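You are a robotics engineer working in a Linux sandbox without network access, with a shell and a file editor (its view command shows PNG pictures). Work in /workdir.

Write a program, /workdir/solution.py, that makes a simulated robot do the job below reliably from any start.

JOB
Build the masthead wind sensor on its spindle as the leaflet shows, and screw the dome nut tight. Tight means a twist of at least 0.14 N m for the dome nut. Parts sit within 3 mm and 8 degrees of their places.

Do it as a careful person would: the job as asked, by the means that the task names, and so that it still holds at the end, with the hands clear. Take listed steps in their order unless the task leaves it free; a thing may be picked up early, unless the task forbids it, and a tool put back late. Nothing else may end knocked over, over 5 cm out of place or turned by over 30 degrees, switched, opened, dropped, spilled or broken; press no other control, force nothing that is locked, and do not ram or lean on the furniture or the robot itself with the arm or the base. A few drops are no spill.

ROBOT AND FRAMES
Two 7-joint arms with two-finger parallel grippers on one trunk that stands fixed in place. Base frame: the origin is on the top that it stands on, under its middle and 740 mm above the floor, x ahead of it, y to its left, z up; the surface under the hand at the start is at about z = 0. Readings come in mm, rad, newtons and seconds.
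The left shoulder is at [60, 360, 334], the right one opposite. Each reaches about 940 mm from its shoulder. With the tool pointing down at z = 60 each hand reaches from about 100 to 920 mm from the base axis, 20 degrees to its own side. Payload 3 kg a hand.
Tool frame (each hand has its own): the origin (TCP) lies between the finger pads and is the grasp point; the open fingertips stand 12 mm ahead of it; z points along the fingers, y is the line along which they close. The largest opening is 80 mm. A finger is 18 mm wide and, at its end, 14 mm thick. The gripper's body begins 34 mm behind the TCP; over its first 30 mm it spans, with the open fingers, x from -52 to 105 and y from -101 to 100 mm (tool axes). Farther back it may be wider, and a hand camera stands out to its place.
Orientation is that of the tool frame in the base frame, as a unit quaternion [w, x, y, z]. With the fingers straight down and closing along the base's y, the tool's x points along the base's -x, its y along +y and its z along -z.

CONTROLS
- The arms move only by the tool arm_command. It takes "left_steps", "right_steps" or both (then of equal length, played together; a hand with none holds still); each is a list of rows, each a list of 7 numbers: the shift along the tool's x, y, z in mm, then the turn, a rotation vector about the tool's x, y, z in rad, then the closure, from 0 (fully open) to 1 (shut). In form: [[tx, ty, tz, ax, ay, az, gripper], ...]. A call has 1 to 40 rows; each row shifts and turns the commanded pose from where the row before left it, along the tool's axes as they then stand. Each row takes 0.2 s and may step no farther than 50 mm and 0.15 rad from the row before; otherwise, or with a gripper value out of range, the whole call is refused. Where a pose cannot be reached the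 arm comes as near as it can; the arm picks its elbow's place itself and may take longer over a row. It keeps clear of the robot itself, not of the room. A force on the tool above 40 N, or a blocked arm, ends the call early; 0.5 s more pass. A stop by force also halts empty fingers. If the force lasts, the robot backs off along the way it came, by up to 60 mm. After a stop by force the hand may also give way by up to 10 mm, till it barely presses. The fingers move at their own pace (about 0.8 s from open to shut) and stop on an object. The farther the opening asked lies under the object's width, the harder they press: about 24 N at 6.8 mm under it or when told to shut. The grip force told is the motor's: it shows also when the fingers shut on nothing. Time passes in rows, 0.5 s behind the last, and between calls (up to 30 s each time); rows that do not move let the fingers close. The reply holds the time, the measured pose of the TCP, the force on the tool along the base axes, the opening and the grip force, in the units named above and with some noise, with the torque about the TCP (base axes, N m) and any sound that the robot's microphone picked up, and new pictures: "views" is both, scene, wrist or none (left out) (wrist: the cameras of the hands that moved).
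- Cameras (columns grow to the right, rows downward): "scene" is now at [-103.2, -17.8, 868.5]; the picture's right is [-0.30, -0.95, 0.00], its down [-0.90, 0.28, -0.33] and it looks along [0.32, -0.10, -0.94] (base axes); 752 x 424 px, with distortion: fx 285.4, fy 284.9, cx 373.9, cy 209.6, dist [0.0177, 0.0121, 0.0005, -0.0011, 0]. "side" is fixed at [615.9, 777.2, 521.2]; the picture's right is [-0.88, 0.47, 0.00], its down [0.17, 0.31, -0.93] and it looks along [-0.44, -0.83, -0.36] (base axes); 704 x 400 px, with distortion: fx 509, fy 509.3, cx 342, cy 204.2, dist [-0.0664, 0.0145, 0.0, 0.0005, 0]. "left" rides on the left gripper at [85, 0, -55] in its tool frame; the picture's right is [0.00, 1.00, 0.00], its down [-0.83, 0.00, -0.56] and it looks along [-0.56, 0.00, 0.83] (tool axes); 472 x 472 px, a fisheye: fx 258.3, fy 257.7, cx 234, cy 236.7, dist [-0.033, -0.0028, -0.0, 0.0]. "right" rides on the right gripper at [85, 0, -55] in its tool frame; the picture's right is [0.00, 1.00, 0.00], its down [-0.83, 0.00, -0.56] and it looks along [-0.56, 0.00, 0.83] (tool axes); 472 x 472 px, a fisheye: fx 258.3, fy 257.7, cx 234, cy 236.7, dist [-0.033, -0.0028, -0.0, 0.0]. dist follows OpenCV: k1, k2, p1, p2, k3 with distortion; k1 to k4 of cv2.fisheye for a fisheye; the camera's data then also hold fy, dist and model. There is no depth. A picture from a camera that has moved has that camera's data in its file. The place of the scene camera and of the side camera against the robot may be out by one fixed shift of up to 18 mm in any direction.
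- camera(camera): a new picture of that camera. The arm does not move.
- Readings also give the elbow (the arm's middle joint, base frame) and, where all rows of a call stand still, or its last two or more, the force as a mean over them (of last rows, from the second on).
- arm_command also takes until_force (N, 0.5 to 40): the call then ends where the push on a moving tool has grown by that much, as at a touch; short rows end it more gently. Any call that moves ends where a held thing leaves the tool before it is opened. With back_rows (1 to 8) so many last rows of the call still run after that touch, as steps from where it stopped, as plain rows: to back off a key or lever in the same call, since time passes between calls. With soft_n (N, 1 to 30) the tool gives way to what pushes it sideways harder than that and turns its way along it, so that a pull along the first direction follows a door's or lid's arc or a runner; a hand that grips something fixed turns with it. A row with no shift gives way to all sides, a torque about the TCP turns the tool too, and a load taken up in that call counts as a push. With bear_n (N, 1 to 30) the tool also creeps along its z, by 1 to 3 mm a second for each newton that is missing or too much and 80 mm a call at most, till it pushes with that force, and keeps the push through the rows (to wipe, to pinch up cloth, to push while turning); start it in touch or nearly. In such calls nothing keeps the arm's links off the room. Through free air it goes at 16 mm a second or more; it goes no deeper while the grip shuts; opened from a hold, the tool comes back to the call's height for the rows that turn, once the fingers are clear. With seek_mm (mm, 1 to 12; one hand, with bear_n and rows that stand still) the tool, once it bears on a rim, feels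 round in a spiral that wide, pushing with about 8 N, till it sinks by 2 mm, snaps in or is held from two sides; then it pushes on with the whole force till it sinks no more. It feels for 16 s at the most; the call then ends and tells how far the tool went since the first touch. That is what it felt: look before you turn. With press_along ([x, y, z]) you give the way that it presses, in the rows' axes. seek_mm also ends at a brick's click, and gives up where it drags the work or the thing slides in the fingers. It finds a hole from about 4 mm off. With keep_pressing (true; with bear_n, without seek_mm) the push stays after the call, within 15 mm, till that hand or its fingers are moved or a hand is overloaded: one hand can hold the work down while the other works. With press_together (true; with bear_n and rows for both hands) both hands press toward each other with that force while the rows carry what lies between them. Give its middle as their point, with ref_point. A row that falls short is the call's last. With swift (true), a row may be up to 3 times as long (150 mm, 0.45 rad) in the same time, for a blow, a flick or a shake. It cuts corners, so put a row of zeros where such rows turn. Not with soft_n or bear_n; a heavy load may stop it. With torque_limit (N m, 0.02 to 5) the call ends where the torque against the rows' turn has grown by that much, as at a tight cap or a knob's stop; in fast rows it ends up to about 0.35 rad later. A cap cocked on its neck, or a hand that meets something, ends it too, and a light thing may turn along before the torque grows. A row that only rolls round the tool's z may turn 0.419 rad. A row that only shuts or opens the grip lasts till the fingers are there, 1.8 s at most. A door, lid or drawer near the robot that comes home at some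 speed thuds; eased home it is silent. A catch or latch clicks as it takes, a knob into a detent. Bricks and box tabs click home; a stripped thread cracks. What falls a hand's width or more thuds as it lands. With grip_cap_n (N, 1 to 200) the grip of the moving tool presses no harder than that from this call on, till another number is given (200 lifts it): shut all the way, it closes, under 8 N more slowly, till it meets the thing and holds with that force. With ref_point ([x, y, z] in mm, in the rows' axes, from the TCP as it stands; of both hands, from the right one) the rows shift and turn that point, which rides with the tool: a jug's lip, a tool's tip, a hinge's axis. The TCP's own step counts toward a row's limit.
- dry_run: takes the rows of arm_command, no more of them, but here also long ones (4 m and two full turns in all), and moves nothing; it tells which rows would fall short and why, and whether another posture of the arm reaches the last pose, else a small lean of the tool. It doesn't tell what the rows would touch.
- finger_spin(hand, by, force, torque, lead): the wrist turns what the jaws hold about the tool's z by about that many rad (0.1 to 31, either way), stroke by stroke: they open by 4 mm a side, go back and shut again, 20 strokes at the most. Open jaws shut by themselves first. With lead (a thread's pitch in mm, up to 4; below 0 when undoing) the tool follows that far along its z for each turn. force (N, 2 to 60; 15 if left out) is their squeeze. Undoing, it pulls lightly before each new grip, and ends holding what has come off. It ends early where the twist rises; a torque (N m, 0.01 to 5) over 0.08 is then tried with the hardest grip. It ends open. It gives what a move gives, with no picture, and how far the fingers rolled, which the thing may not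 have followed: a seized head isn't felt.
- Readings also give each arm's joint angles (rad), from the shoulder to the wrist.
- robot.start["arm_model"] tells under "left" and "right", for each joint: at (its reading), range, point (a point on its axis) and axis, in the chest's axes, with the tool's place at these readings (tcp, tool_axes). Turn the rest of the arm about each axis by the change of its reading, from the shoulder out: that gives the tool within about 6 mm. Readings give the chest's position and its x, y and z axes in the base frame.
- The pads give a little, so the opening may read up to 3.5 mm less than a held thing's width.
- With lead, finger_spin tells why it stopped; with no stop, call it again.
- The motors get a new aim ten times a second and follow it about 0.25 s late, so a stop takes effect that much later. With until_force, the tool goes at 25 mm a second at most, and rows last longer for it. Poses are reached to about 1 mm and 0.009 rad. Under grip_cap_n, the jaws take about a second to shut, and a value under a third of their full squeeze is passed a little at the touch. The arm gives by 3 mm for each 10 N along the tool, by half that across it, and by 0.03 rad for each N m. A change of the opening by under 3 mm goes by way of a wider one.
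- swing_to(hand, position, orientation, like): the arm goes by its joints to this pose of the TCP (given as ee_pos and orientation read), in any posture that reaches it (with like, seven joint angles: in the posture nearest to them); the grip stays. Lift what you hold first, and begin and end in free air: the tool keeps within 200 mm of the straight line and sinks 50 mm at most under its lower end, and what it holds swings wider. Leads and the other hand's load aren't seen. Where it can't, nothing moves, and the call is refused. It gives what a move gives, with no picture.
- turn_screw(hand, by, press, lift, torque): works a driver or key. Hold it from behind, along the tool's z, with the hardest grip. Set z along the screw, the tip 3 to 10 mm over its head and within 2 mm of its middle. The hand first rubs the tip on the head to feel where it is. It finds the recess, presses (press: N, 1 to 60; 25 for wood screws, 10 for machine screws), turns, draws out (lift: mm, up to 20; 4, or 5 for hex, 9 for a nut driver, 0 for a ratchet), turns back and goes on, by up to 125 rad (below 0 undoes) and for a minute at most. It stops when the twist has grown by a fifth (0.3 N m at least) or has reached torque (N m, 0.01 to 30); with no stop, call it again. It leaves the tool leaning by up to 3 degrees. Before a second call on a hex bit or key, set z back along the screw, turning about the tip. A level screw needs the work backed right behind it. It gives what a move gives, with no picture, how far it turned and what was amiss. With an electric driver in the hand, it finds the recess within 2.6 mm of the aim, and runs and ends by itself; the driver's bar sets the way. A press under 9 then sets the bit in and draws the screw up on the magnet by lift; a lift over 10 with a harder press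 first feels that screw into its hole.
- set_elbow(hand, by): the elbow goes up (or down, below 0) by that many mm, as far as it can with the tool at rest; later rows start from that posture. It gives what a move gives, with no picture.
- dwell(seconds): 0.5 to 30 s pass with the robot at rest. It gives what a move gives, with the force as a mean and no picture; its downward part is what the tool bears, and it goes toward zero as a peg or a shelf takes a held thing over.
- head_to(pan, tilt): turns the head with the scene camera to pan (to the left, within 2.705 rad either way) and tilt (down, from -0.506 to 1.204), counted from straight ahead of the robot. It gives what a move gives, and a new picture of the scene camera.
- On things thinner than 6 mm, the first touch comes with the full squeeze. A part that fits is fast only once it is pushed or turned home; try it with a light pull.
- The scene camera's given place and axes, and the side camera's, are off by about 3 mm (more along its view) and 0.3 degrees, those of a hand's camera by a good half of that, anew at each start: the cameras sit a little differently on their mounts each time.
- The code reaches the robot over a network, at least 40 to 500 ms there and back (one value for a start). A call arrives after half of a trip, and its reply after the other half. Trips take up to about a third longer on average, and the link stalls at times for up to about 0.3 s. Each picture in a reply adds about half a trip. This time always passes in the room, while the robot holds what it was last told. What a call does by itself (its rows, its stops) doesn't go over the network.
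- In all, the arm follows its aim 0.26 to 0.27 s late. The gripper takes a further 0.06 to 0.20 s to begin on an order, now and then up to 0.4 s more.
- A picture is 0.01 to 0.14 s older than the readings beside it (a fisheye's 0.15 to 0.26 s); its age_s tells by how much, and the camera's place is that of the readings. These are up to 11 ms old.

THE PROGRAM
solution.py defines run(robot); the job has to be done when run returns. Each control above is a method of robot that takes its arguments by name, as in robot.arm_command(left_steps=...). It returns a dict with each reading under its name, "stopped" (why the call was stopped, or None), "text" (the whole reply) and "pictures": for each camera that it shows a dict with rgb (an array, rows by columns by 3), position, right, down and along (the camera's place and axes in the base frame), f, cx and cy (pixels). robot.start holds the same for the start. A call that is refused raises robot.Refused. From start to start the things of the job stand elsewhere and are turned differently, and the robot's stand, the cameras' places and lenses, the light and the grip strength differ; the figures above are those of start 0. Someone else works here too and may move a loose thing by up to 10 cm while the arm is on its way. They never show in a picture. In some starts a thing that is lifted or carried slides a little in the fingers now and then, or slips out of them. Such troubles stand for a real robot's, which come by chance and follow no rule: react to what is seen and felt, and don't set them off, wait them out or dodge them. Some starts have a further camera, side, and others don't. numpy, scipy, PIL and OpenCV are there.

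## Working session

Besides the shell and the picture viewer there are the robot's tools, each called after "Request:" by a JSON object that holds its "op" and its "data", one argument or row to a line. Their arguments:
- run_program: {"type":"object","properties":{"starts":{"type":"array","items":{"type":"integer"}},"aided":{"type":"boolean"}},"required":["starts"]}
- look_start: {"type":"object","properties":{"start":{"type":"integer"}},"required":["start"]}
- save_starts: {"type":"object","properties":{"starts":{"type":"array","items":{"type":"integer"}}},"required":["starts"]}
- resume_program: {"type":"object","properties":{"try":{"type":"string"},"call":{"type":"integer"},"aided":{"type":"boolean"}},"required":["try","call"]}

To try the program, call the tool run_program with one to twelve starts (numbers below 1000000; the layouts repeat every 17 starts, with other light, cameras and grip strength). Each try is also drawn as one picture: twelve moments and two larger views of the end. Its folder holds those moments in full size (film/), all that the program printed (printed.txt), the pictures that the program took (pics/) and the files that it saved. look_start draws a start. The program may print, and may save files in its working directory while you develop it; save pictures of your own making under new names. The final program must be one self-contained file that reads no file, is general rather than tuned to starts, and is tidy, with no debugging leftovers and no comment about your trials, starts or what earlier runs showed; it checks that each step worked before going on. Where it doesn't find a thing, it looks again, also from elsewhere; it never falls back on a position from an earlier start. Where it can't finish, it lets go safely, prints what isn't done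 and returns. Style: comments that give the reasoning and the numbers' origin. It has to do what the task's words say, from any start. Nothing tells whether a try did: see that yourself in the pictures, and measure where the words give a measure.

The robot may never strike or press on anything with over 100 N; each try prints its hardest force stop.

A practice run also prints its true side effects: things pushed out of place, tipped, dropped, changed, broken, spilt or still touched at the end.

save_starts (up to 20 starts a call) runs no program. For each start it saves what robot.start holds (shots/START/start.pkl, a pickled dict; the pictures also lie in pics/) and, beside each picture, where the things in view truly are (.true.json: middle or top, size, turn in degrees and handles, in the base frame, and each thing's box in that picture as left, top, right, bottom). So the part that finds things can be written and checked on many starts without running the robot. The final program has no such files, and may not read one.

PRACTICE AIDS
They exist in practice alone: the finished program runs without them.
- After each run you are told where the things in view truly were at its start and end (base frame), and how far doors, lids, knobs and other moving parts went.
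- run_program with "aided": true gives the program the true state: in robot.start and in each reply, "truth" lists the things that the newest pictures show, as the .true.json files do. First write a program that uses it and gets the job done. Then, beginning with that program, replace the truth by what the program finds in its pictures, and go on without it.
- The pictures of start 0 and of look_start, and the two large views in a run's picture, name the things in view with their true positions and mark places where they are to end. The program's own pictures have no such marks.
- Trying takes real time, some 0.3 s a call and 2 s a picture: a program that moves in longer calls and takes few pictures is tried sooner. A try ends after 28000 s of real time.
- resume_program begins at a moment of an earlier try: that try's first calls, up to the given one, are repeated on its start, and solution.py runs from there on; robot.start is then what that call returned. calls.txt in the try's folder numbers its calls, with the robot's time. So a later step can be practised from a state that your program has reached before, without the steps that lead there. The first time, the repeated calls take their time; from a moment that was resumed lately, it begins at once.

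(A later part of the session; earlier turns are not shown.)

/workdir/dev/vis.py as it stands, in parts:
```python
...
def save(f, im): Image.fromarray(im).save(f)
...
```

```bash
cd /workdir && cat src/f_hands.py src/g_carry.py
```

```text
# ---------------------------------------------------------------------------------------------
# Grasps, and plans for taking a part up and bringing it somewhere
# ---------------------------------------------------------------------------------------------
HOVER = 45.          # mm over a grasp: the part is then in the middle of the hand's picture
PLAY = 5.            # mm between each open finger and the part; a part's place is known to about 1 mm
SQUEEZE = 2.         # mm by which a margin may be broken, slowly and by feel, where nothing else will do
SHOVE = 60.          # mm that a part is pushed: more than the fingers need beside it
STANDOFF = 170.      # mm that a hand backs away from a hand-over before it may swing freely

# T is the tool's pose in the part's frame; a part can be mounted only from a `final` grasp.
Grasp = collections.namedtuple('Grasp', 'T width cost final')
# One end of a carry: the arm holds the part, which is at pose T. It comes straight from, and goes
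# back to, the place in free air that the shift `away` leads to; there it has posture q.
Station = collections.namedtuple('Station', 'cost arm grasp T away q')
# Where the two stations are of different arms, the part changes hands at the meeting.
Plan = collections.namedtuple('Plan', 'pick setting meeting')


def fingertip_depth(lean):
    """The fingers end 12 mm ahead of the TCP and are 18 mm wide."""
    return 12 * abs(np.cos(rad(lean))) + 9 * abs(np.sin(rad(lean)))


def astride(x, tips, lean, flip, roll=0):
    """The fingers on both sides of a part's bar at x, down to the height `tips`."""
    height = tips + fingertip_depth(lean)
    return about((0, 0, 3.6), turn(EX, roll)) @ shift(x + (height - 3.6) * np.tan(rad(lean)), 0, height) @ turn(EY, lean) @ turn(EZ, flip) @ DOWN


def grasp_choices(kind):
    flips = (0, 180)
    if kind == 'cup arm':
        # It is mounted from above by its bar. It lies with that side sideways, so one hand takes it
        # across the cup's rim and passes it to the other.
        def rim(side, height, roll, lean, flip):
            return shift(*CUP_MIDDLE) @ turn(EX, -90 * side) @ turn(EZ, roll) @ up(height) @ turn(EY, lean) @ turn(EZ, flip) @ DOWN
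        return ([Grasp(astride(10, 1, lean, flip), 7.4, abs(lean) / 30, True) for lean in (0, -10, -20) for flip in flips]
                + [Grasp(rim(side, 2.5 if side > 0 else 1 + fingertip_depth(lean), roll, lean, flip), 2 * CUP_RADIUS, abs(roll) / 40 + abs(lean - 14) / 60, False)
                   for side in (1, -1) for roll in (0, 15, -15, 30, -30, 45, -45) for lean in (0, 14, 28) for flip in flips])
    if kind == 'nose weight':
        # By the bar close to the peg, the fingertips just over the hub's deck; else by the round weight.
        return ([Grasp(astride(x, 1, lean, flip), 8., abs(lean) / 30 + flip / 400 + (14 - x) / 8, True)
                 for x in (14, 10) for lean in (0, 12, 25, -10, -20) for flip in flips]
                + [Grasp(astride(37, -2, lean, flip, roll), 14.5, 1 + abs(lean) / 40, roll == 0)
                   for roll in range(0, 360, 30) for lean in (0, 15, 30, -20) for flip in flips]
                + [Grasp(astride(16, 0.6, lean, flip, roll), 7.2, 1 + abs(lean) / 40, False)
                   for roll in (90, -90, 70, -70, 110, -110) for lean in (0, -15, -30) for flip in flips])
    if kind == 'tail fin':
        # Astride the bar, as near to the peg as the rack allows; by the blade if the arms get no nearer.
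        return ([Grasp(astride(x, -5, lean, flip), 8., abs(lean) / 30 + flip / 400 + (x - 25) / 30, True)
                 for x in (25, 40, 55) for lean in (0, 12, 24, -12) for flip in flips]
                + [Grasp(astride(90, 0, lean, flip), 2.4, 3 + abs(lean) / 40, True) for lean in (0, 20, 40) for flip in flips]
                + [Grasp(astride(x, 0.6, lean, flip, roll), 7., abs(lean) / 40, False)
                   for x in (25, 58) for roll in (90, -90) for lean in (0, 15, -15) for flip in flips])
    # Round parts are held across their drum. The two lowest sit so far down the spindle that it
    # would meet the palm; leaning by 42 degrees lets it pass between the palm and the camera. The
    # nut is held high, so that the fingers stay over the cups while they turn it.
    drum = SHAPES[kind].solids[0].corners
    best = {'cup hub': 0, 'dome nut': 0}.get(kind, 42)
    holds = [(lean, 6.5 if kind == 'dome nut' and lean == 0 else 1.8) for lean in (0, 20, 35, 42, 58, -25, -42, -58, 90, -90, 122, -122, 138, -138, 180)]
    grasps = []
    for lean, tips in holds + [(lean, 8.) for lean in (35, 42, 50) if kind in SOCKETS]:
        depth = tips + fingertip_depth(lean)
        height = depth if abs(lean) <= 90 else drum[:, 2].max() - depth
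        final = lean == 0 if kind == 'dome nut' else best * 0.8 <= lean < 60
        cost = min(abs(lean - best) / 40, 0.6) + 0.7 * (tips == 8)
        grasps += [Grasp(turn(EZ, a) @ up(height) @ DOWN @ turn(EY, lean), 2 * drum[:, 0].max(), cost, final) for a in range(0, 360, 10)]
    return grasps


@functools.cache
def grasps_of(kind):
    """The choices in which the opened hand stays clear of the part itself."""
    room, high = Room(), up(1000)
    room.put(kind, apply(high, SHAPES[kind].cloud), 1.5)
    return [g for g in grasp_choices(kind) if room.hand_gap(high @ g.T, g.width + 2 * PLAY, far=1.)[0] > 0]


def hands_fit(giver, taker, margin=4.):
    """Whether the taker's hand stays clear of the giver's, open or shut, as it comes in along its
    fingers and the giver then leaves along its own."""
    room, high = Room(), up(1000)
    room.put('hand', apply(high @ giver.T, np.vstack([box_cloud(*np.c_[m - h, m + h], 5) for opening in (giver.width, giver.width + 2 * PLAY)
                                                      for m, h in zip(*hand_boxes(opening))])), margin)
    coming = [taker.T @ up(-d) for d in (0, 12, 25, 50)]
    leaving = [shift(*giver.T[:3, 2] * d) @ taker.T for d in (0, 12, 25, 50)]
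    return all(room.hand_gap(high @ np.array(T), opening, far=1.).min() > 0
               for T, opening in ((leaving, taker.width), (coming, taker.width + 2 * PLAY)))


class Planner(Watcher):
    def stroke(self, arm, q, *poses):
        """The postures along straight rows from posture q through the poses, if they are clear."""
        path = arm.follow(q, poses)
        return path if path is not None and self.arm_gap(arm, path, True).min() > 0 else None

    def stations(self, part, grasps, places, rise=None, touched=None, arms=None):
        """The ways to hold the part at these places, which are (pose, cost); the cheapest first. With
        `rise` the hand comes straight down by so many mm; on the bench it may also come along its
        fingers. `touched` names a thing that the fingertips come close to."""
        ways = [(g, T, cost, (rise or HOVER) * EZ) for g in grasps for T, cost in places if (T @ g.T)[2, 2] < -0.5]
        if rise is None and part.kind != 'tail fin':
            ways += [(g, T, cost + 0.5, -HOVER * (T @ g.T)[:3, 2]) for g, T, cost, _ in ways if (T @ g.T)[2, 2] > -0.95]
        tools, away = np.array([T @ g.T for g, T, *_ in ways]).reshape(-1, 4, 4), np.array([shift(*way[3]) for way in ways]).reshape(-1, 4, 4)
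        gap = np.full(len(ways), 8.)
        for width in {g.width for g in grasps}:
            i = [k for k, way in enumerate(ways) if way[0].width == width]
            for share in np.linspace(0, 1, int((rise or HOVER) / 15) + 1):
                moved = (np.eye(4) + share * (away[i] - np.eye(4))) @ tools[i]
                gap[i] = np.minimum(gap[i], self.room.hand_gap(moved, width + 2 * PLAY, (part.name, touched), 8.))
                i = [k for k in i if gap[k] > -SQUEEZE]
        free, found = np.flatnonzero(gap > -SQUEEZE), []
        for arm in (arms or self.arms) if len(free) else ():
            for k, q, cost in zip(free, *self.postures(arm, away[free] @ tools[free], True)):
                grasp, T, extra, _ = ways[k]
                tight, across = (8 - gap[k]) / 8 + 1.5 * max(0, -gap[k]), max(0, -arm.side * T[1, 3]) / 300
                found.append(Station(cost + extra + grasp.cost + tight + across, arm, grasp, T, away[k], q))
        return sorted((s for s in found if np.isfinite(s.cost)), key=lambda s: s.cost)

    def works(self, station):
        return self.stroke(station.arm, station.q, station.T @ station.grasp.T) is not None

    def carry(self, picks, settings):
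        """The best pick and setting that one hand can do in one grasp."""
        pairs = [(p, s) for p in picks for s in settings if p.arm is s.arm and p.grasp is s.grasp]
        pairs.sort(key=lambda pair: pair[0].cost + pair[1].cost + 0.15 * np.abs(pair[0].q - pair[1].q).max())
        return next((Plan(*pair, None) for pair in pairs[:40] if self.works(pair[0]) and self.works(pair[1])), None)

    def meeting(self, giver, given, taker, taken):
        """Where in the air the part can change hands: the giver's station, and the taker's posture
        at its standoff. The hands come from their own sides and, as far as they can, from above."""
        left, right = [g.T[:3, 2] for g in ((given, taken) if giver is self.left else (taken, given))]
        y = unit(right - left)
        z = unit(-left - right) if angle(left, right) < 170 else unit(np.cross(y, given.T[:3, 1]))
        upright = pose([np.cross(y, z), y, z]) @ shift(*-given.T[:3, 3])
        wishes = self.random.uniform((200, -200, 150, -35, -80, -50), (480, 200, 300, 35, 30, 50), (400, 6))
        poses = np.array([shift(*w[:3]) @ turn(EZ, w[5]) @ turn(EX, w[3]) @ turn(EY, w[4]) @ upright for w in wishes])
        for grasp in (given, taken):
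            for back in (0, STANDOFF / 2, STANDOFF):
                poses = poses[self.room.hand_gap(poses @ grasp.T @ up(-back), 60, far=21., floor=CRUISE) > 20]
        for batch in np.array_split(poses, len(poses) // 40 + 1)[:4] if len(poses) else ():
            (q1, cost1), (q2, cost2) = self.postures(giver, batch @ given.T, True), self.postures(taker, batch @ taken.T, True)
            cost = cost1 + cost2 + batch[:, 2, 3] / 150     # low, in case it should fall
            for k in [k for k in np.argsort(cost)[:8] if np.isfinite(cost[k])]:
                out = self.stroke(giver, q1[k], batch[k] @ given.T @ up(-STANDOFF))
                back = self.stroke(taker, q2[k], batch[k] @ taken.T @ up(-STANDOFF))
                if out is not None and back is not None and min(giver.gap_beside(out, q2[k]), taker.gap_beside(back, q1[k])) > 0:
                    return Station(cost[k], giver, given, batch[k], np.eye(4), q1[k]), back[-1]
        return None

    def relay(self, picks, settings):
        """The best pick and setting by different hands, and their meeting."""
        pairs, fits, failed = [(p, s) for p in picks[:60] for s in settings[:60] if p.arm is not s.arm], {}, 0
        for pick, setting in sorted(pairs, key=lambda pair: pair[0].cost + pair[1].cost):
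            key = id(pick.grasp), id(setting.grasp)
            if key not in fits:
                fits[key] = hands_fit(pick.grasp, setting.grasp)
            if fits[key] and failed < 6 and self.works(pick) and self.works(setting):
                meeting = self.meeting(pick.arm, pick.grasp, setting.arm, setting.grasp)
                if meeting:
                    return Plan(pick, setting, meeting)
                failed += 1
        return None

    def spare_places(self, part, rests):
        """(pose, cost) for laying the part down out of the way: on open bench, beyond the fin's sweep."""
        spots = np.array([(x, y, 10.) for x in range(200, 561, 30) for y in range(-420, 421, 30)])
        room = np.minimum(self.room.cloud((part.name,))[2].query(spots)[0], norm(spots - self.base[:3, 3], axis=1) - 140)
        cost = (np.maximum(0, 130 - room) / 30 + norm(spots - (360, 0, 10), axis=1) / 300)[room > 55]
        spots, places = spots[room > 55], []
        for _ in range(min(4, len(spots))):
            k = cost.argmin()
            places += [(shift(*spots[k, :2], 0) @ turn(EZ, a) @ rest, cost[k] + extra) for rest, extra in rests for a in range(0, 360, 60)]
            cost = cost + 5 * (norm(spots - spots[k], axis=1) < 100)
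        return places

    def plan_shove(self, part):
        """Where no grasp fits, the fingertips can still push the part toward open bench.
        Returns the station behind the part and the shift of the push, or None."""
        cloud, middle = apply(part.T, part.shape.cloud), part.middle * (1, 1, 0)
        _, margins, tree = self.room.cloud((part.name,))

        def room(points):
            d, j = tree.query(points)
            return (d - margins[j]).min()
        starts = []
        for a in range(0, 360, 15):
            frame = shift(*middle) @ turn(EZ, a)
            if all(room(cloud + d * frame[:3, 0]) > min(room(cloud), 1) - 1 for d in (8, 20, 40, SHOVE)):
                local = apply(inv(frame), cloud)
                behind = local[np.abs(local[:, 1]) < 24, 0].min() - 17
                cost = max(0, 110 - room(middle[None] + SHOVE * frame[:3, 0] + 20 * EZ)) / 12
                starts += [(frame @ shift(behind, 0, h), cost + h / 5) for h in (0, 5)]      # on the bench, or on the base plate
        holds = [Grasp(turn(EZ, skew) @ up(1.5 + fingertip_depth(lean)) @ turn(EY, lean) @ turn(EZ, flip) @ DOWN, 0., abs(skew) / 40 + abs(lean) / 60, False)
                 for skew in (0, 25, -25) for lean in (0, 18, 32, -25) for flip in (0, 180)]
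        for start in self.stations(part, holds, starts, HOVER)[:30]:
            push, tool = shift(*start.T[:3, 0] * (SHOVE + 8)), start.T @ start.grasp.T
            way = [up(h) @ shift(*push[:3, 3] * share) @ tool for share, h in ((0, 0), (0.3, 0), (0.6, 0), (1, 0), (1, HOVER / 2), (1, HOVER))]
            if self.room.hand_gap(np.array(way), 2 * PLAY, (part.name,)).min() > -SQUEEZE and self.stroke(start.arm, start.q, *way) is not None:
                return start, push
        return None
# ---------------------------------------------------------------------------------------------
# Taking parts up, passing them from hand to hand, and laying them down
# ---------------------------------------------------------------------------------------------
GUARD = 8.          # N: ends a move that should meet nothing, far above the force's noise of 0.5 N
BAR = 10.           # mm: what is held narrower than this is held by flat sides
SEEN = 0.4          # the edge score of a thing in a close picture: 0.55 and more if it is there, under 0.3 if not


def squared(held):
    """Flat pads turn a bar square to themselves and take it into their middle."""
    face = max((s * held[:3, k] for k in (1, 2) for s in (1, -1)), key=lambda v: v[1])
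    held = swivel(face, EY) @ held
    return shift(0, -apply(held, (0, 0, 3.6))[1], 0) @ held


class Handler(Planner):
    def reach(self, arm, q, T):
        if not self.travel(arm, q, T):
            raise Setback(f'no free way for the {arm.name} arm')

    def back_out(self, arm):
        self.glide(arm, arm.exit, step=15)
        arm.exit = None

    def shut_on(self, arm, part, T, width):
        """Close the fingers on the part, which is at pose T, and check that they have it."""
        self.grip(arm, 0)
        print('shut', arm.name, part.name, arm.opening, width)  #D
        if not width - 3.5 < arm.opening < width + 2:
            self.grip(arm, width + 2 * PLAY)
            raise Setback(f'the fingers did not close on the {part.name} as planned')
        arm.part, arm.held, arm.width = part, squared(inv(arm.T) @ T) if width < BAR else inv(arm.T) @ T, arm.opening
        self.set_part(part, None)

    def let_go(self, arm):
        part, arm.part = arm.part, None
        self.set_part(part, arm.T @ arm.held)
        self.grip(arm, arm.width + 2 * PLAY)

    def measure_held(self, arm, views):
        """Fit the held part anew; returns by how much it was off (mm, degrees). The pads keep it
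        in the middle, but it can slide along them and pivot between them."""
        shape, T, blockers, axes = arm.part.shape, arm.T @ arm.held, self.blockers(), arm.T[:3, :3]
        sigma = (3, 0.01, 3, 0.01, 8, 0.01) if arm.width < BAR else (3, 1, 3, 3, 8, 3)
        found, score = fit(shape, T, views, sigma, COARSE + FINE, blockers, axes=axes)
        if score < 0.6 or apart(T, found, shape.mid)[0] > 2:
            slid = [arm.T @ shift(x, 0, z) @ turn(EY, a) @ arm.held for a in (0, 15, -15, 35, -35) for x, z in ((0, 0), (6, 0), (-6, 0), (0, 6))]
            other, its_score = best_fit(shape, slid, views, sigma, blockers, axes=axes)
            if evidence(shape, other, views, blockers) > 1.1 * evidence(shape, found, views, blockers):
                found, score = other, its_score
        print('held', arm.part.name, len(views), diff(inv(arm.T) @ found, arm.held), round(score, 2)); snap(self, 'held', views, [(shape, found)])  #D
        if score < SEEN:
            raise Setback(f'the {arm.part.name} is not seen in the hand')
        arm.held = inv(arm.T) @ found
        return apart(T, found, shape.mid)

    def take(self, part, pick):
        arm, grasp = pick.arm, pick.grasp
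        self.park(arm.other)
        self.grip(arm, grasp.width + 2 * PLAY)
        self.reach(arm, pick.q, pick.away @ pick.T @ grasp.T)
        # The part may have been moved since it was last seen; and only from here is it seen exactly.
        part.sure, views = False, self.pictures(arm)
        T, score = fit(part.shape, part.T, views, (4, 4, 0.5, 2, 2, 6), COARSE + FINE, self.blockers(part))
        print('hover', part.name, arm.name, diff(T, part.T), round(score, 2)); snap(self, 'hover', views, [(part.shape, T)])  #D
        if score < SEEN + 0.05 or apart(T, part.T, part.shape.mid)[0] > 5:
            raise Setback(f'the {part.name} is not where it was')
        self.set_part(part, T)
        # The fit mustn't take the fingertips into the bench.
        goal = up(max(0, (pick.T @ grasp.T)[2, 3] - (T @ grasp.T)[2, 3])) @ T @ grasp.T
        arm.exit = pick.away @ goal
        self.glide(arm, arm.exit)
        self.move(arm, goal, step=5, until_force=6)
        if apart(arm.T, goal)[0] > 2.5:
            arm.shunned.append(pick.q)
            raise Setback(f'the hand was held up on its way to the {part.name}')
        self.shut_on(arm, part, T, grasp.width)
        self.back_out(arm)

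    def hand_over(self, part, station, standoff, grasp):
        giver, taker = station.arm, station.arm.other
        self.reach(giver, station.q, station.T @ station.grasp.T)
        self.grip(taker, grasp.width + 2 * PLAY)
        self.room.put(part.name, apply(giver.T @ giver.held, part.shape.cloud), 10)
        self.reach(taker, standoff, station.T @ grasp.T @ up(-STANDOFF))
        taker.exit = taker.aim
        self.glide(taker, giver.T @ giver.held @ grasp.T @ up(-45), until_force=GUARD)
        self.measure_held(giver, self.pictures(giver, taker))
        if not hands_fit(station.grasp._replace(T=inv(giver.held)), grasp, 1.):
            raise Setback(f'the {part.name} sits too badly in the fingers to be passed on')
        self.glide(taker, giver.T @ giver.held @ grasp.T @ up(-35), until_force=GUARD)
        if not self.move(taker, giver.T @ giver.held @ grasp.T, step=5, until_force=4):
            raise Setback('the hands met on their way to each other')
        self.feel(giver)
        self.shut_on(taker, part, giver.T @ giver.held, grasp.width)
        giver.part, giver.exit, taker.exit = None, giver.aim @ up(-STANDOFF), None
        self.grip(giver, giver.width + 2 * PLAY)
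        self.back_out(giver)

    def fetch(self, part, plan):
        """Bring the part into the hand and the grasp in which it is to be set down."""
        self.take(part, plan.pick)
        if plan.meeting:
            self.hand_over(part, *plan.meeting, plan.setting.grasp)

    def set_down(self, setting):
        arm, part = setting.arm, setting.arm.part
        self.park(arm.other)
        self.reach(arm, setting.q, setting.away @ setting.T @ setting.grasp.T)
        arm.exit = arm.aim
        lowest = apply(arm.aim @ arm.held, part.shape.corners)[:, 2].min()
        self.move(arm, up(-lowest - 2) @ arm.aim, step=5, until_force=3)
        self.let_go(arm)
        part.sure = False
        self.back_out(arm)

    def lay_down(self, arm):
        """Free the hand on open bench: in the way the part usually lies, or else as it hangs."""
        part, grasp = arm.part, Grasp(inv(arm.held), arm.width, 0., False)
        rests = [(rest, k / 2) for k, rest in enumerate(RESTS[part.kind]) if (part.kind, k) != ('tail fin', 0)]
        rests.append((lying(part.shape, pose((DOWN @ arm.held)[:3, :3])), 2))
        for height in (0, 4, 10):       # where it has slid, the fingertips may stand out beyond it
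            settings = self.stations(part, [grasp], self.spare_places(part, [(up(height) @ T, c) for T, c in rests]), HOVER, arms=[arm])
            for setting in filter(self.works, settings[:10]):
                return self.set_down(setting)
        raise Setback(f'no place to lay the {part.name} down')

    def shove(self, part, start, push):
        arm, tool = start.arm, start.T @ start.grasp.T
        self.park(arm.other)
        self.grip(arm, 2 * PLAY)
        self.reach(arm, start.q, start.away @ tool)
        arm.exit, part.sure = arm.aim, False
        self.move(arm, tool, step=5, until_force=5)
        if apart(arm.T, tool)[0] > 2.5:
            arm.shunned.append(start.q)
            raise Setback(f'the fingers did not get behind the {part.name}')
        self.move(arm, push @ tool, step=5, until_force=8)
        self.set_part(part, shift(*(arm.T - tool)[:2, 3], 0) @ part.T)
        arm.exit = start.away @ arm.aim
        self.back_out(arm)

    def locate(self, part):
        """Look for the part round where it was last known, and then over the whole bench."""
        if part.T is not None:
            self.set_part(part, laid_flat(part.kind, part.T) if part.middle[2] > 45 else part.T)
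        if part.T is None or not self.inspect(part):
            self.search(self.loose_parts())
            if part.T is None or not self.inspect(part):
                raise Setback(f'the {part.name} is not to be found')
```

```bash
cd /workdir && cat dev/h.py exp/common.py exp/x13.py exp/x15.py build.py dev/lg.sh dev/ed.py
```

```text
# dev harness, appended after the src pieces
import pickle, time, sys, os, copy
from PIL import Image
np.set_printoptions(precision=2, suppress=True, linewidth=170)
class Spy:
    """counts calls, keeps the last reply"""
    def __init__(s, robot, n=0): s.r, s.n, s.start, s.Refused, s.last, s.truth = robot, n, robot.start, robot.Refused, robot.start, robot.start.get('truth')
    def __getattr__(s, k):
        f = getattr(s.r, k)
        def g(**kw):
            s.n += 1
            r = f(**kw)
            if 'clock' in r: s.last = r
            if r.get('truth'): s.truth = r['truth']
            if r.get('stopped'): print('   [%d] %s stopped: %s' % (s.n, k, r['stopped']))
            if 'sound' in r and r['sound']: print('   [%d] sound: %s' % (s.n, r['sound']))
            return r
        return g
def checkpoint(job, tag):
    r = job.robot
    ref = lambda v: ('part', v.name) if isinstance(v, Part) else v
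    d = {k: v for k, v in job.__dict__.items() if k not in ('parts', 'room', 'arms', 'left', 'right', 'robot', 'dbgviews', 'fixtures')}
    d['_fix'] = [T for _, T in job.fixtures]
    d['_parts'] = [{k: ref(v) for k, v in p.__dict__.items() if k != 'shape'} for p in job.parts.values()]
    d['_things'] = job.room.things
    d['_arms'] = [{k: ref(v) for k, v in a.__dict__.items() if k != 'other'} for a in job.arms]
    d['_n'] = r.n
    pickle.dump(d, open(f'ck_{tag}.pkl', 'wb'))
    print(f'== checkpoint {tag} at call {r.n} clock {r.last.get("clock")}', flush=True)
def restore(cls, robot, path):
    d = pickle.load(open(path, 'rb')); job = cls.__new__(cls)
    job.room = Room(); job.room.things = d.pop('_things'); job.parts = {}
    for pd in d.pop('_parts'):
        p = Part(pd['name']); p.__dict__.update(pd); job.parts[p.name] = p
    job.fixtures = list(zip([LEAFLET] + RACKS[::-1], d.pop('_fix', [])))
    arms = []
    for ad in d.pop('_arms'):
        a = Arm.__new__(Arm); a.claim = None; a.__dict__.update(ad); arms.append(a)
    for o in arms + list(job.parts.values()):
        for k, v in list(o.__dict__.items()):
            if isinstance(v, tuple) and len(v) == 2 and isinstance(v[0], str) and v[0] == 'part': setattr(o, k, job.parts[v[1]])
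    job.arms = job.left, job.right = arms; arms[0].other, arms[1].other = arms[1], arms[0]
    job.robot = Spy(robot, d.pop('_n')) if robot is not None else None; job.__dict__.update(d)
    return job
def truth_pose(t):
    c = shift(*t['centre']) @ turn(EZ, t['yaw']); n = t['name']
    if n == 'cup arm': return c @ turn(EY, -14) @ turn(EX, 88) @ shift(-28.7, 5.5, -4)
    if n == 'nose weight': return c @ turn(EY, 16.5) @ shift(-24, 0, 1.2) if t['tilt'] < 45 else c @ turn(EX, 90) @ shift(-24, 0, 1.2)
    if n == 'tail fin': return c @ turn(EY, 2.3) @ shift(-58.3, 0, -9.5)
    return shift(*t['centre'][:2], t['foot_top_z'][0]) @ turn(EZ, t['yaw'])
def truth_survey(job, truth):
    T = {t['name']: t for t in truth}; f = np.array(T['tail fin']['centre'], float)
    B = np.array([f[0] + 2, f[1] - 292, 0]); job.set_base(shift(*B))
    job.room.put('racks', B + np.vstack([box_cloud((-73, -48), (207, 310), (0, 24), 5), box_cloud((-33, -8), (-352, -188), (0, 24), 5)]), 2)
    L = T['leaflet']; TL = shift(*L['centre'][:2], 0) @ turn(EZ, L['yaw'] + 90)
    P = box_cloud((0, 10), (-210, 210), (0, 265), 14); P[:, 0] += -97 + P[:, 2] * 0.47
    job.room.put('leaflet', apply(TL, np.vstack([P, box_cloud((-60, 97), (-180, 180), (0, 10), 30)])), 10)
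    k = 0
    for t in truth:
        if t['name'] == 'leaflet': continue
        n = t['name']
        if n == 'cup arm': k += 1; n += f' {k}'
        job.parts[n] = Part(n); job.parts[n].sure = True; job.set_part(job.parts[n], truth_pose(t))
def overlay(view, items, centre=None, fov=130, n=480, g=0.65):
    """virtual pinhole crop around centre with model edges"""
    if centre is None: centre = apply(items[0][1], items[0][0].mid)
    eye = view.T[:3, 3]; a = unit(centre - eye); up = EZ if abs(a[2]) < 0.97 else -view.T[:3, 1]
    r = unit(np.cross(a, up)); d = np.cross(a, r); s = n / fov; D = norm(centre - eye)
    t = (np.arange(n) + .5) / s - fov / 2
    m = view.project(centre + t[None, :, None] * r + t[:, None, None] * d)
    im = (255 * (read(view.rgb, m) / 255.) ** g).astype(np.uint8).copy()
    for (shape, T), col in zip(items, [(255, 0, 255), (0, 255, 255), (255, 255, 0), (0, 255, 0)] * 4):
        i = shape.edges_seen(apply(inv(T), eye)); P = apply(T, shape.points[i]); P = P[view.shows(P)] - eye
        P = P * (D / (P @ a))[:, None]
        for x, y in zip((P @ r + fov / 2) * s, (P @ d + fov / 2) * s):
            if 0 <= x < n and 0 <= y < n: im[int(y), int(x)] = col; im[int(y), min(int(x) + 1, n - 1)] = col
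    return im
def sheet(f, ims, n=3):
    ims = list(ims)
    while len(ims) % n and len(ims) > n: ims.append(np.zeros_like(ims[0]))
    Image.fromarray(np.vstack([np.hstack(ims[i:i + n]) for i in range(0, len(ims), n)])).save(f)
def keep(tag, **kw):
    def slim(v):
        if isinstance(v, View): d = dict(v.__dict__); d.pop('tones', None); d.pop('colours', None); return ('view', d)
        if isinstance(v, (list, tuple)): return [slim(x) for x in v]
        if isinstance(v, Shape): return ('shape', next((k for k, s in SHAPES.items() if s is v), 'base'))
        return v
    pickle.dump({k: slim(v) for k, v in kw.items()}, open(tag + '.pkl', 'wb'))
def unkeep(f):
    def fat(v):
        if isinstance(v, tuple) and v[0] == 'view':
            d = v[1]
            w = View(dict(rgb=d['rgb'], f=d['focal'][0], fy=d['focal'][1], cx=d['centre'][0], cy=d['centre'][1], dist=d['dist']), d['mount'], d.get('seat', np.zeros(6)), d['grippers'], d.get('links', ()))
            w.T = d['T']; return w
        if isinstance(v, tuple) and v[0] == 'shape': return SHAPES.get(v[1], BASE)
        if isinstance(v, list): return [fat(x) for x in v]
        return v
    return {k: fat(v) for k, v in pickle.load(open(f, 'rb')).items()}
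def show(job, arm, tag=''):
    r = job.robot.last
    print(f'[{job.robot.n}]', tag, arm.name, 't', r['clock'], arm.T[:3, 3].round(1), 'F', arm.force, 'Tq', r[arm.name + '_torque'], 'open', arm.opening, r[arm.name + '_grip_force'], r['stopped'] or '', flush=True)
def diff(A, B):
    return f'd={(A[:3, 3] - B[:3, 3]).round(2)} r={deg(rotvec(A[:3, :3] @ B[:3, :3].T)).round(1)}'
def truth_of(job, name):
    return [{k: t[k] for k in ('centre', 'yaw', 'tilt')} for t in job.robot.truth or [] if t['name'] == name]

def err(p, truth):
    G = min((truth_pose(t) for t in truth if t['name'] == p.kind), key=lambda G: norm(apply(G, p.shape.mid) - p.middle))
    r = angle(G[:3, 2], p.T[:3, 2]) if p.kind in ROUND else deg(norm(rotvec(G[:3, :3].T @ p.T[:3, :3])))
    return norm(apply(G, p.shape.mid) - p.middle), r
SNAPS = []
def snap(job, tag, views, items):
    if job.robot is None: return
    SNAPS.extend(overlay(v, items, None, 130, 320) for v in views)
    if os.environ.get('KEEP', '1') == '1': keep(f'v{job.robot.n:04d}_{tag}', vs=views, items=[[s, T] for s, T in items], parts={p.name: p.T for p in job.parts.values()}, base=job.base)
def flush(name):
    if SNAPS: sheet(name + '.png', SNAPS, 5); SNAPS.clear()

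def dump(job, tag, views):
    if job.robot is not None and hasattr(job.robot, 'n'):
        keep(f'v{job.robot.n:04d}_{tag}', vs=views, parts={p.name: p.T for p in job.parts.values()}, base=job.base, fix=[T for _, T in job.fixtures], mounted=[p.name for p in job.parts.values() if p.mounted])
import contextlib, traceback, json
def resume(robot, path):
    return restore(Builder, robot, '/workdir/runs/' + path)
@contextlib.contextmanager
def logged():
    out = open('log.txt', 'w', buffering=1)
    try:
        with contextlib.redirect_stdout(out): yield
    except Exception:
        traceback.print_exc(file=out); print(traceback.format_exc()[-600:])
    out.close()
def peek(job, arm, point, az, el, d=(130, 160, 200), skip=('spindle',)):
    job.vantage(arm, point, lambda a, e, dd, r: (abs(wrap(a - az)) + 2 * abs(e - el) + dd / 3) / 20, d, skip)
    return job.pictures(arm)[0]
def run(robot):
    with logged():
        job = Builder(Spy(robot))
        try:
            job.build()
        finally:
            flush('last'); checkpoint(job, 'end')
    print('calls', job.robot.n, 'clock', job.robot.last['clock'], 'mounted', [p.name for p in job.parts.values() if p.mounted])
def run(robot):
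  with logged():
    job = resume(robot, '025_start42/ck_cuparm1.pkl'); job.note(job.robot.dwell(seconds=0.5), *job.arms)
    part = job.parts['cup arm 2']
    if not part.sure: job.locate(part)
    plan = job.plan_mount(part); job.fetch(part, plan); setting = plan.setting
    arm, place, hub = setting.arm, setting.T, job.parts['cup hub']; gap = 18; top = job.rise(part, place)
    job.park(arm.other); job.reach(arm, setting.q, setting.away @ place @ setting.grasp.T)
    job.observe(arm, job.stroke(arm, arm.q, place @ setting.grasp.T), part, up(top) @ place)
    on_hub = inv(hub.T) @ place
    def measure():
        views = job.pictures(arm, arm.other); job.measure_held(arm, views); job.measure_rotors(views)
        return min((hub.T @ turn(EZ, a) @ on_hub for a in (0, 120, 240)), key=lambda T: apart(T, setting.T)[0])
    place = measure()
    checkpoint(job, 'lined'); flush('lined')
    def rel(): return (inv(place) @ arm.T @ arm.held)[:3, 3].round(1)
    still = [[0.] * 6 + [arm.closure]]
    for dx, dy in ((0, 0), (1, 0), (-1, 0), (0, 1), (0, -1), (2, 0), (0, 2), (1.5, -1.5)):
        for how in ('soft', 'seek'):
            job.glide(arm, place @ shift(dx, dy, top) @ inv(arm.held))
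            job.move(arm, place @ shift(dx, dy, -3) @ inv(arm.held), step=4, until_force=4)
            s = f'TRIAL {dx} {dy} {how}: touch {rel()} F {(arm.force @ place[:3, :3]).round(1)}'
            if rel()[2] > 2.5:
                down = (-arm.T[2, :3]).tolist()
                try:
                    if how == 'soft': r = job.robot.arm_command(**{arm.name + '_steps': still * 15}, views='none', bear_n=5, soft_n=1, press_along=down)
                    else: r = job.robot.arm_command(**{arm.name + '_steps': still * 4}, views='none', bear_n=5, seek_mm=3, press_along=down)
                    job.note(r, arm); s += f' -> {rel()} F {(arm.force @ place[:3, :3]).round(1)} turn {apart(arm.T @ arm.held, place)[1]:.1f} {r["stopped"]}'
                except robot.Refused as why: s += f' refused {why}'
            print(s)
            job.glide(arm, up(top - rel()[2]) @ arm.aim, step=8)
            place = measure()
    flush('trials')
#!/usr/bin/env python3
"""build.py final -> solution.py from src only; build.py exp/x.py -> src + harness + experiment; also writes dev/S.py"""
import sys, glob
src = '\n'.join(open(f).read().rstrip('\n') + '\n\n' for f in sorted(glob.glob('/workdir/src/*.py'))).rstrip('\n') + '\n'
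dev = src + '\n' + open('/workdir/dev/h.py').read()
open('/workdir/dev/S.py', 'w').write(dev)
if len(sys.argv) > 1:
    open('/workdir/solution.py', 'w').write(''.join(l for l in src.splitlines(True) if not l.rstrip().endswith('#D')) if sys.argv[1] == 'final' else dev + '\n' + ''.join(open(f).read() for f in sys.argv[1:]))
#!/bin/bash
# short log: lg.sh run [pattern to drop]
grep -v "${2:-^rotor\|^held\|^hover\|^shut}" /workdir/runs/$1/log.txt | grep -v 'the force on the tool changed by as much\|^  File\|^    ' | sed 's/np.float64//g; s/array//g' | cut -c1-${3:-200}
def sub(f, a, b):
    f = '/workdir/src/' + f if '/' not in f else f
    s = open(f).read(); assert s.count(a) == 1, (f, s.count(a), a); open(f, 'w').write(s.replace(a, b))
def between(f, a, b, new):
    """replace from the start of a up to the start of b"""
    f = '/workdir/src/' + f if '/' not in f else f
    s = open(f).read(); i = s.index(a); j = s.index(b, i) if b else len(s); open(f, 'w').write(s[:i] + new + s[j:])
```

```bash
cd /workdir && ls runs/025_start37 | grep -v '^v0' | head -40; ls runs/*.png 2>/dev/null | tail -5; dev/lg.sh 025_start42 'zzz' 260 | tail -32; grep 'placed' runs/025_start*/log.txt | cut -c1-150
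```

```text
calls.txt
ck_cuparm1.pkl
ck_cuparm2.pkl
ck_cuparm3.pkl
ck_cuphub.pkl
ck_domenut.pkl
ck_end.pkl
ck_noseweight.pkl
ck_nut_on.pkl
ck_prepared.pkl
ck_spacercollar.pkl
ck_survey.pkl
ck_tailfin.pkl
ck_vanehub.pkl
cuparm1.png
cuparm2.png
cuparm3.png
cuphub.png
domenut.png
film
film.png
log.txt
noseweight.png
pics
prepared.png
printed.txt
solution.py
spacercollar.png
tailfin.png
vanehub.png
rotor cup hub d=[-0.28  0.17  0.3 ] r=[-0.  -0.2 -0.4] 71.1 0.63
held cup arm 3 2 d=[ 0.03 -0.04  0.01] r=[0.7 0.2 0.5] 0.7
rotor vane hub d=[ 0.05 -0.05  0.21] r=[-0.2 -0.  -0.1] 93.0 0.8
rotor cup hub d=[ 0.33 -0.04  0.01] r=[ 0.1 -0.3  0. ] 71.1 0.6
down cup arm 3 d=[ 0.18 -0.62 -0.22] r=[-0.  -0.   0.2] [0.7 0.3 0.8]
rotor vane hub d=[ 0.03 -0.19 -0.09] r=[ 0.1  0.  -0. ] 93.0 0.76
rotor cup hub d=[0.15 0.06 0.02] r=[0.1 0.3 0.7] 71.8 0.65
placed cup arm 3 d=[ 0.75 -0.24  0.49] r=[ 3.8  3.  -2.6] 0.75
== checkpoint cuparm3 at call 982 clock 1663.2
plan dome nut right 1.2 right 0.1
hover dome nut right d=[-0.82  0.43  0.08] r=[-0.4  0.3 -0.5] 0.78
shut right dome nut 35.1 36.4
held dome nut 1 d=[ 0.21  0.13 -1.33] r=[-0.3 -0.1  0.1] 0.62
held dome nut 2 d=[ 0.03 -0.    0.05] r=[-0.1  0.1  0.5] 0.56
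held dome nut 2 d=[-0.04 -0.04  0.02] r=[ 0.1 -0.5  0.5] 0.59
down dome nut d=[ 0.44 -0.13 -0.63] r=[-0.3  0.1  0. ] [0.2 1.  0.1]
== checkpoint nut_on at call 1008 clock 1723.7
[1011] spin right t 1757.0 [320.1 -69.7 160.7] F [-1.  -0.6 -0.7] Tq [0.01, -0.04, -0.03] open 53.9 0.0 
6.301 [{'centre': [320.0, -70.0, 153.0], 'yaw': 130.0, 'tilt': 0}] [{'centre': [320.0, -70.0, 122.0], 'yaw': -169.0, 'tilt': 0}] [{'centre': [320.0, -70.0, 77.0], 'yaw': 91.0, 'tilt': 0}]
[1013] spin right t 1787.2 [319.7 -69.7 159.3] F [ 0.1  0.3 -0.3] Tq [0.02, 0.0, 0.01] open 53.9 0.1 
6.301 [{'centre': [320.0, -70.0, 152.0], 'yaw': 128.0, 'tilt': 0}] [{'centre': [320.0, -70.0, 122.0], 'yaw': -169.0, 'tilt': 0}] [{'centre': [320.0, -70.0, 77.0], 'yaw': 91.0, 'tilt': 0}]
[1015] spin right t 1817.7 [319.9 -69.8 157.6] F [ 0.7  0.1 -0.3] Tq [0.02, -0.01, -0.03] open 53.9 0.0 
6.301 [{'centre': [320.0, -70.0, 151.0], 'yaw': 126.0, 'tilt': 0}] [{'centre': [320.0, -70.0, 122.0], 'yaw': -169.0, 'tilt': 0}] [{'centre': [320.0, -70.0, 77.0], 'yaw': 91.0, 'tilt': 0}]
[1017] spin right t 1847.9 [321.2 -69.6 156.1] F [-0.3 -0.1 -0.9] Tq [0.0, -0.01, -0.03] open 53.9 0.1 
6.301 [{'centre': [320.0, -70.0, 150.0], 'yaw': 124.0, 'tilt': 0}] [{'centre': [320.0, -70.0, 122.0], 'yaw': -169.0, 'tilt': 0}] [{'centre': [320.0, -70.0, 77.0], 'yaw': 91.0, 'tilt': 0}]
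[1019] spin right t 1878.6 [320.2 -69.9 153.8] F [ 0.3  0.5 -0.7] Tq [0.0, 0.02, -0.01] open 53.4 0.0 
6.301 [{'centre': [320.0, -70.0, 148.0], 'yaw': 122.0, 'tilt': 0}] [{'centre': [320.0, -70.0, 122.0], 'yaw': -169.0, 'tilt': 0}] [{'centre': [320.0, -70.0, 77.0], 'yaw': 91.0, 'tilt': 0}]
   [1021] finger_spin stopped: the twist at the wrist rose to the torque asked for
[1021] spin right t 1917.0 [320.4 -69.8 153.8] F [-0.3  0.2  0.1] Tq [0.01, -0.03, 0.0] open 53.3 0.0 the twist at the wrist rose to the torque asked for
5.585 [{'centre': [320.0, -70.0, 147.0], 'yaw': 134.0, 'tilt': 0}] [{'centre': [320.0, -70.0, 122.0], 'yaw': -169.0, 'tilt': 0}] [{'centre': [320.0, -70.0, 77.0], 'yaw': 91.0, 'tilt': 0}]
== checkpoint domenut at call 1022 clock 1917.9
== checkpoint end at call 1022 clock 1917.9
runs/025_start37/log.txt:placed vane hub d=[ 0.76 -0.95  0.68] r=[-1.1 -1.   0.4] 0.56
runs/025_start37/log.txt:placed nose weight d=[-1.    0.18 -0.72] r=[3.9 0.7 0.3] 0.77
runs/025_start37/log.txt:placed tail fin d=[-0.14 -1.06 -0.12] r=[-1.8 -0.5 -0.1] 0.81
runs/025_start37/log.txt:placed spacer collar d=[ 0.   -0.18  0.27] r=[-2.7 -0.6  0.3] 0.81
runs/025_start37/log.txt:placed cup hub d=[-0.29 -0.01 -0.23] r=[ 0.6  0.6 -0.5] 0.65
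runs/025_start37/log.txt:placed cup arm 1 d=[-0.63 -0.67  0.31] r=[-2.  -3.3 -0.2] 0.67
runs/025_start37/log.txt:placed cup arm 2 d=[ 0.11 -0.25  0.17] r=[2.6 2.3 0.1] 0.77
runs/025_start37/log.txt:placed cup arm 3 d=[-0.54 -0.72 -0.11] r=[-2.3  0.3 -0.2] 0.76
runs/025_start40/log.txt:placed vane hub d=[0.61 0.21 0.36] r=[-0.7  0.7  0.1] 0.71
runs/025_start40/log.txt:placed nose weight d=[-0.34  0.45 -0.7 ] r=[ 3.8 -0.7  0.1] 0.71
runs/025_start42/log.txt:placed vane hub d=[ 0.46 -0.52  0.14] r=[-0.6 -1.3  0.3] 0.71
runs/025_start42/log.txt:placed nose weight d=[-0.79 -1.13 -0.49] r=[ 4.5 -4.3 -1.6] 0.78
runs/025_start42/log.txt:placed tail fin d=[ 0.52 -0.18 -0.41] r=[-3.2  0.2 -1.4] 0.86
runs/025_start42/log.txt:placed spacer collar d=[0.02 0.52 0.27] r=[ 0.1  1.  -0.1] 0.87
runs/025_start42/log.txt:placed cup hub d=[0.41 0.43 0.52] r=[ 1.1 -1.1  1.2] 0.67
runs/025_start42/log.txt:placed cup arm 1 d=[-0.49  0.07 -0.81] r=[-3.2  0.3 -1.6] 0.79
runs/025_start42/log.txt:placed cup arm 2 d=[-0.67  1.41  0.77] r=[ 1.4 -4.1 -0.3] 0.81
runs/025_start42/log.txt:placed cup arm 3 d=[ 0.75 -0.24  0.49] r=[ 3.8  3.  -2.6] 0.75
```

View /workdir/runs/025_start42/film.png

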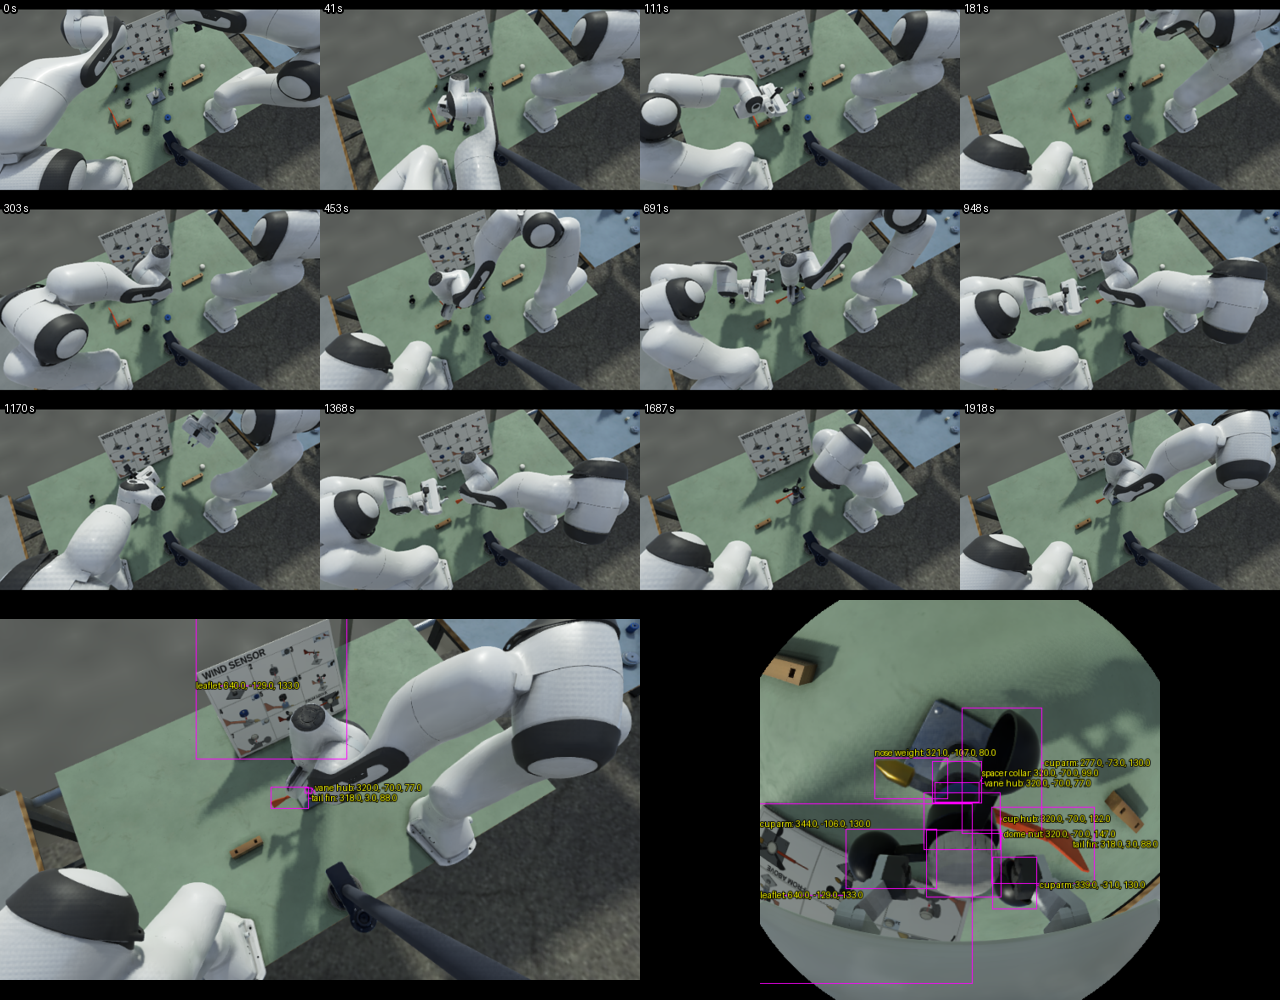

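```bash
cd /workdir && ls *.png dev/*.png tmp/*.png 2>/dev/null | head -60; ls runs | head -60
```

```text
002_start2
003_start7
004_start5
005_start3
006_start3
007_start3
008_start3
009_start3
010_start3
011_start3
012_start3
013_start3
014_start3
015_start3
016_start3
017_start3
018_start17
018_start18
018_start19
018_start20
018_start21
018_start22
018_start23
018_start24
018_start25
018_start26
018_start27
018_start28
019_start29
019_start30
019_start31
019_start32
019_start33
020_start34
020_start36
020_start38
020_start39
020_start41
020_start48
020_start49
021_start38
022_start0
023_start5
024_start37
024_start40
024_start42
025_start37
025_start40
025_start42
026_start40
027_start42
028_start42
```

```bash
cd /workdir && ls; find . /tmp -maxdepth 3 -iname '*leaf*' 2>/dev/null | grep -v proc | head
```

```text
build.py
dev
exp
pics
runs
shots
solution.py
src
start0
v
./runs/002_start2/leaf_1_0.pkl
./runs/002_start2/leaf_0_135.pkl
./runs/002_start2/leaf_2_0.pkl
./runs/002_start2/leaf_1_-135.pkl
./runs/002_start2/leaf_2_135.pkl
./runs/002_start2/leaf_0_-135.pkl
./runs/002_start2/leaf_0_0.pkl
./runs/002_start2/leaf_1_135.pkl
./runs/002_start2/leaf_2_-135.pkl
```

```bash
cd /workdir && ls -t v | tail -40 | tr '\n' ' '; ls runs/002_start2 runs/002_start2/pics | head -50 | tr '\n' ' '
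```

```text
a.png b.png p1.txt p2.txt probe_rows.pkl scenes2.png scenes1.png scenes0.png runs/002_start2: calls.txt film film.png leaf_0_-135.pkl leaf_0_0.pkl leaf_0_135.pkl leaf_1_-135.pkl leaf_1_0.pkl leaf_1_135.pkl leaf_2_-135.pkl leaf_2_0.pkl leaf_2_135.pkl pics printed.txt solution.py  runs/002_start2/pics: 000_left.json 000_left.png 000_right.json 000_right.png 000_scene.json 000_scene.png 000_side.json 000_side.png 003_right.json 003_right.png 005_right.json 005_right.png 008_right.json 008_right.png 010_right.json 010_right.png 012_right.json 012_right.png 015_right.json 015_right.png 017_right.json 017_right.png 019_right.json 019_right.png 022_right.json 022_right.png 
```

```bash
cd /workdir && python3 -c "
from PIL import Image
import glob
fs=sorted(glob.glob('runs/002_start2/pics/0*_right.png'))[1:]
W=Image.new('RGB',(472*3,472*3))
for i,f in enumerate(fs): W.paste(Image.open(f).rotate(0),((i%3)*472,(i//3)*472))
W.save('v/a.png')"
```

```text
(no output)
```

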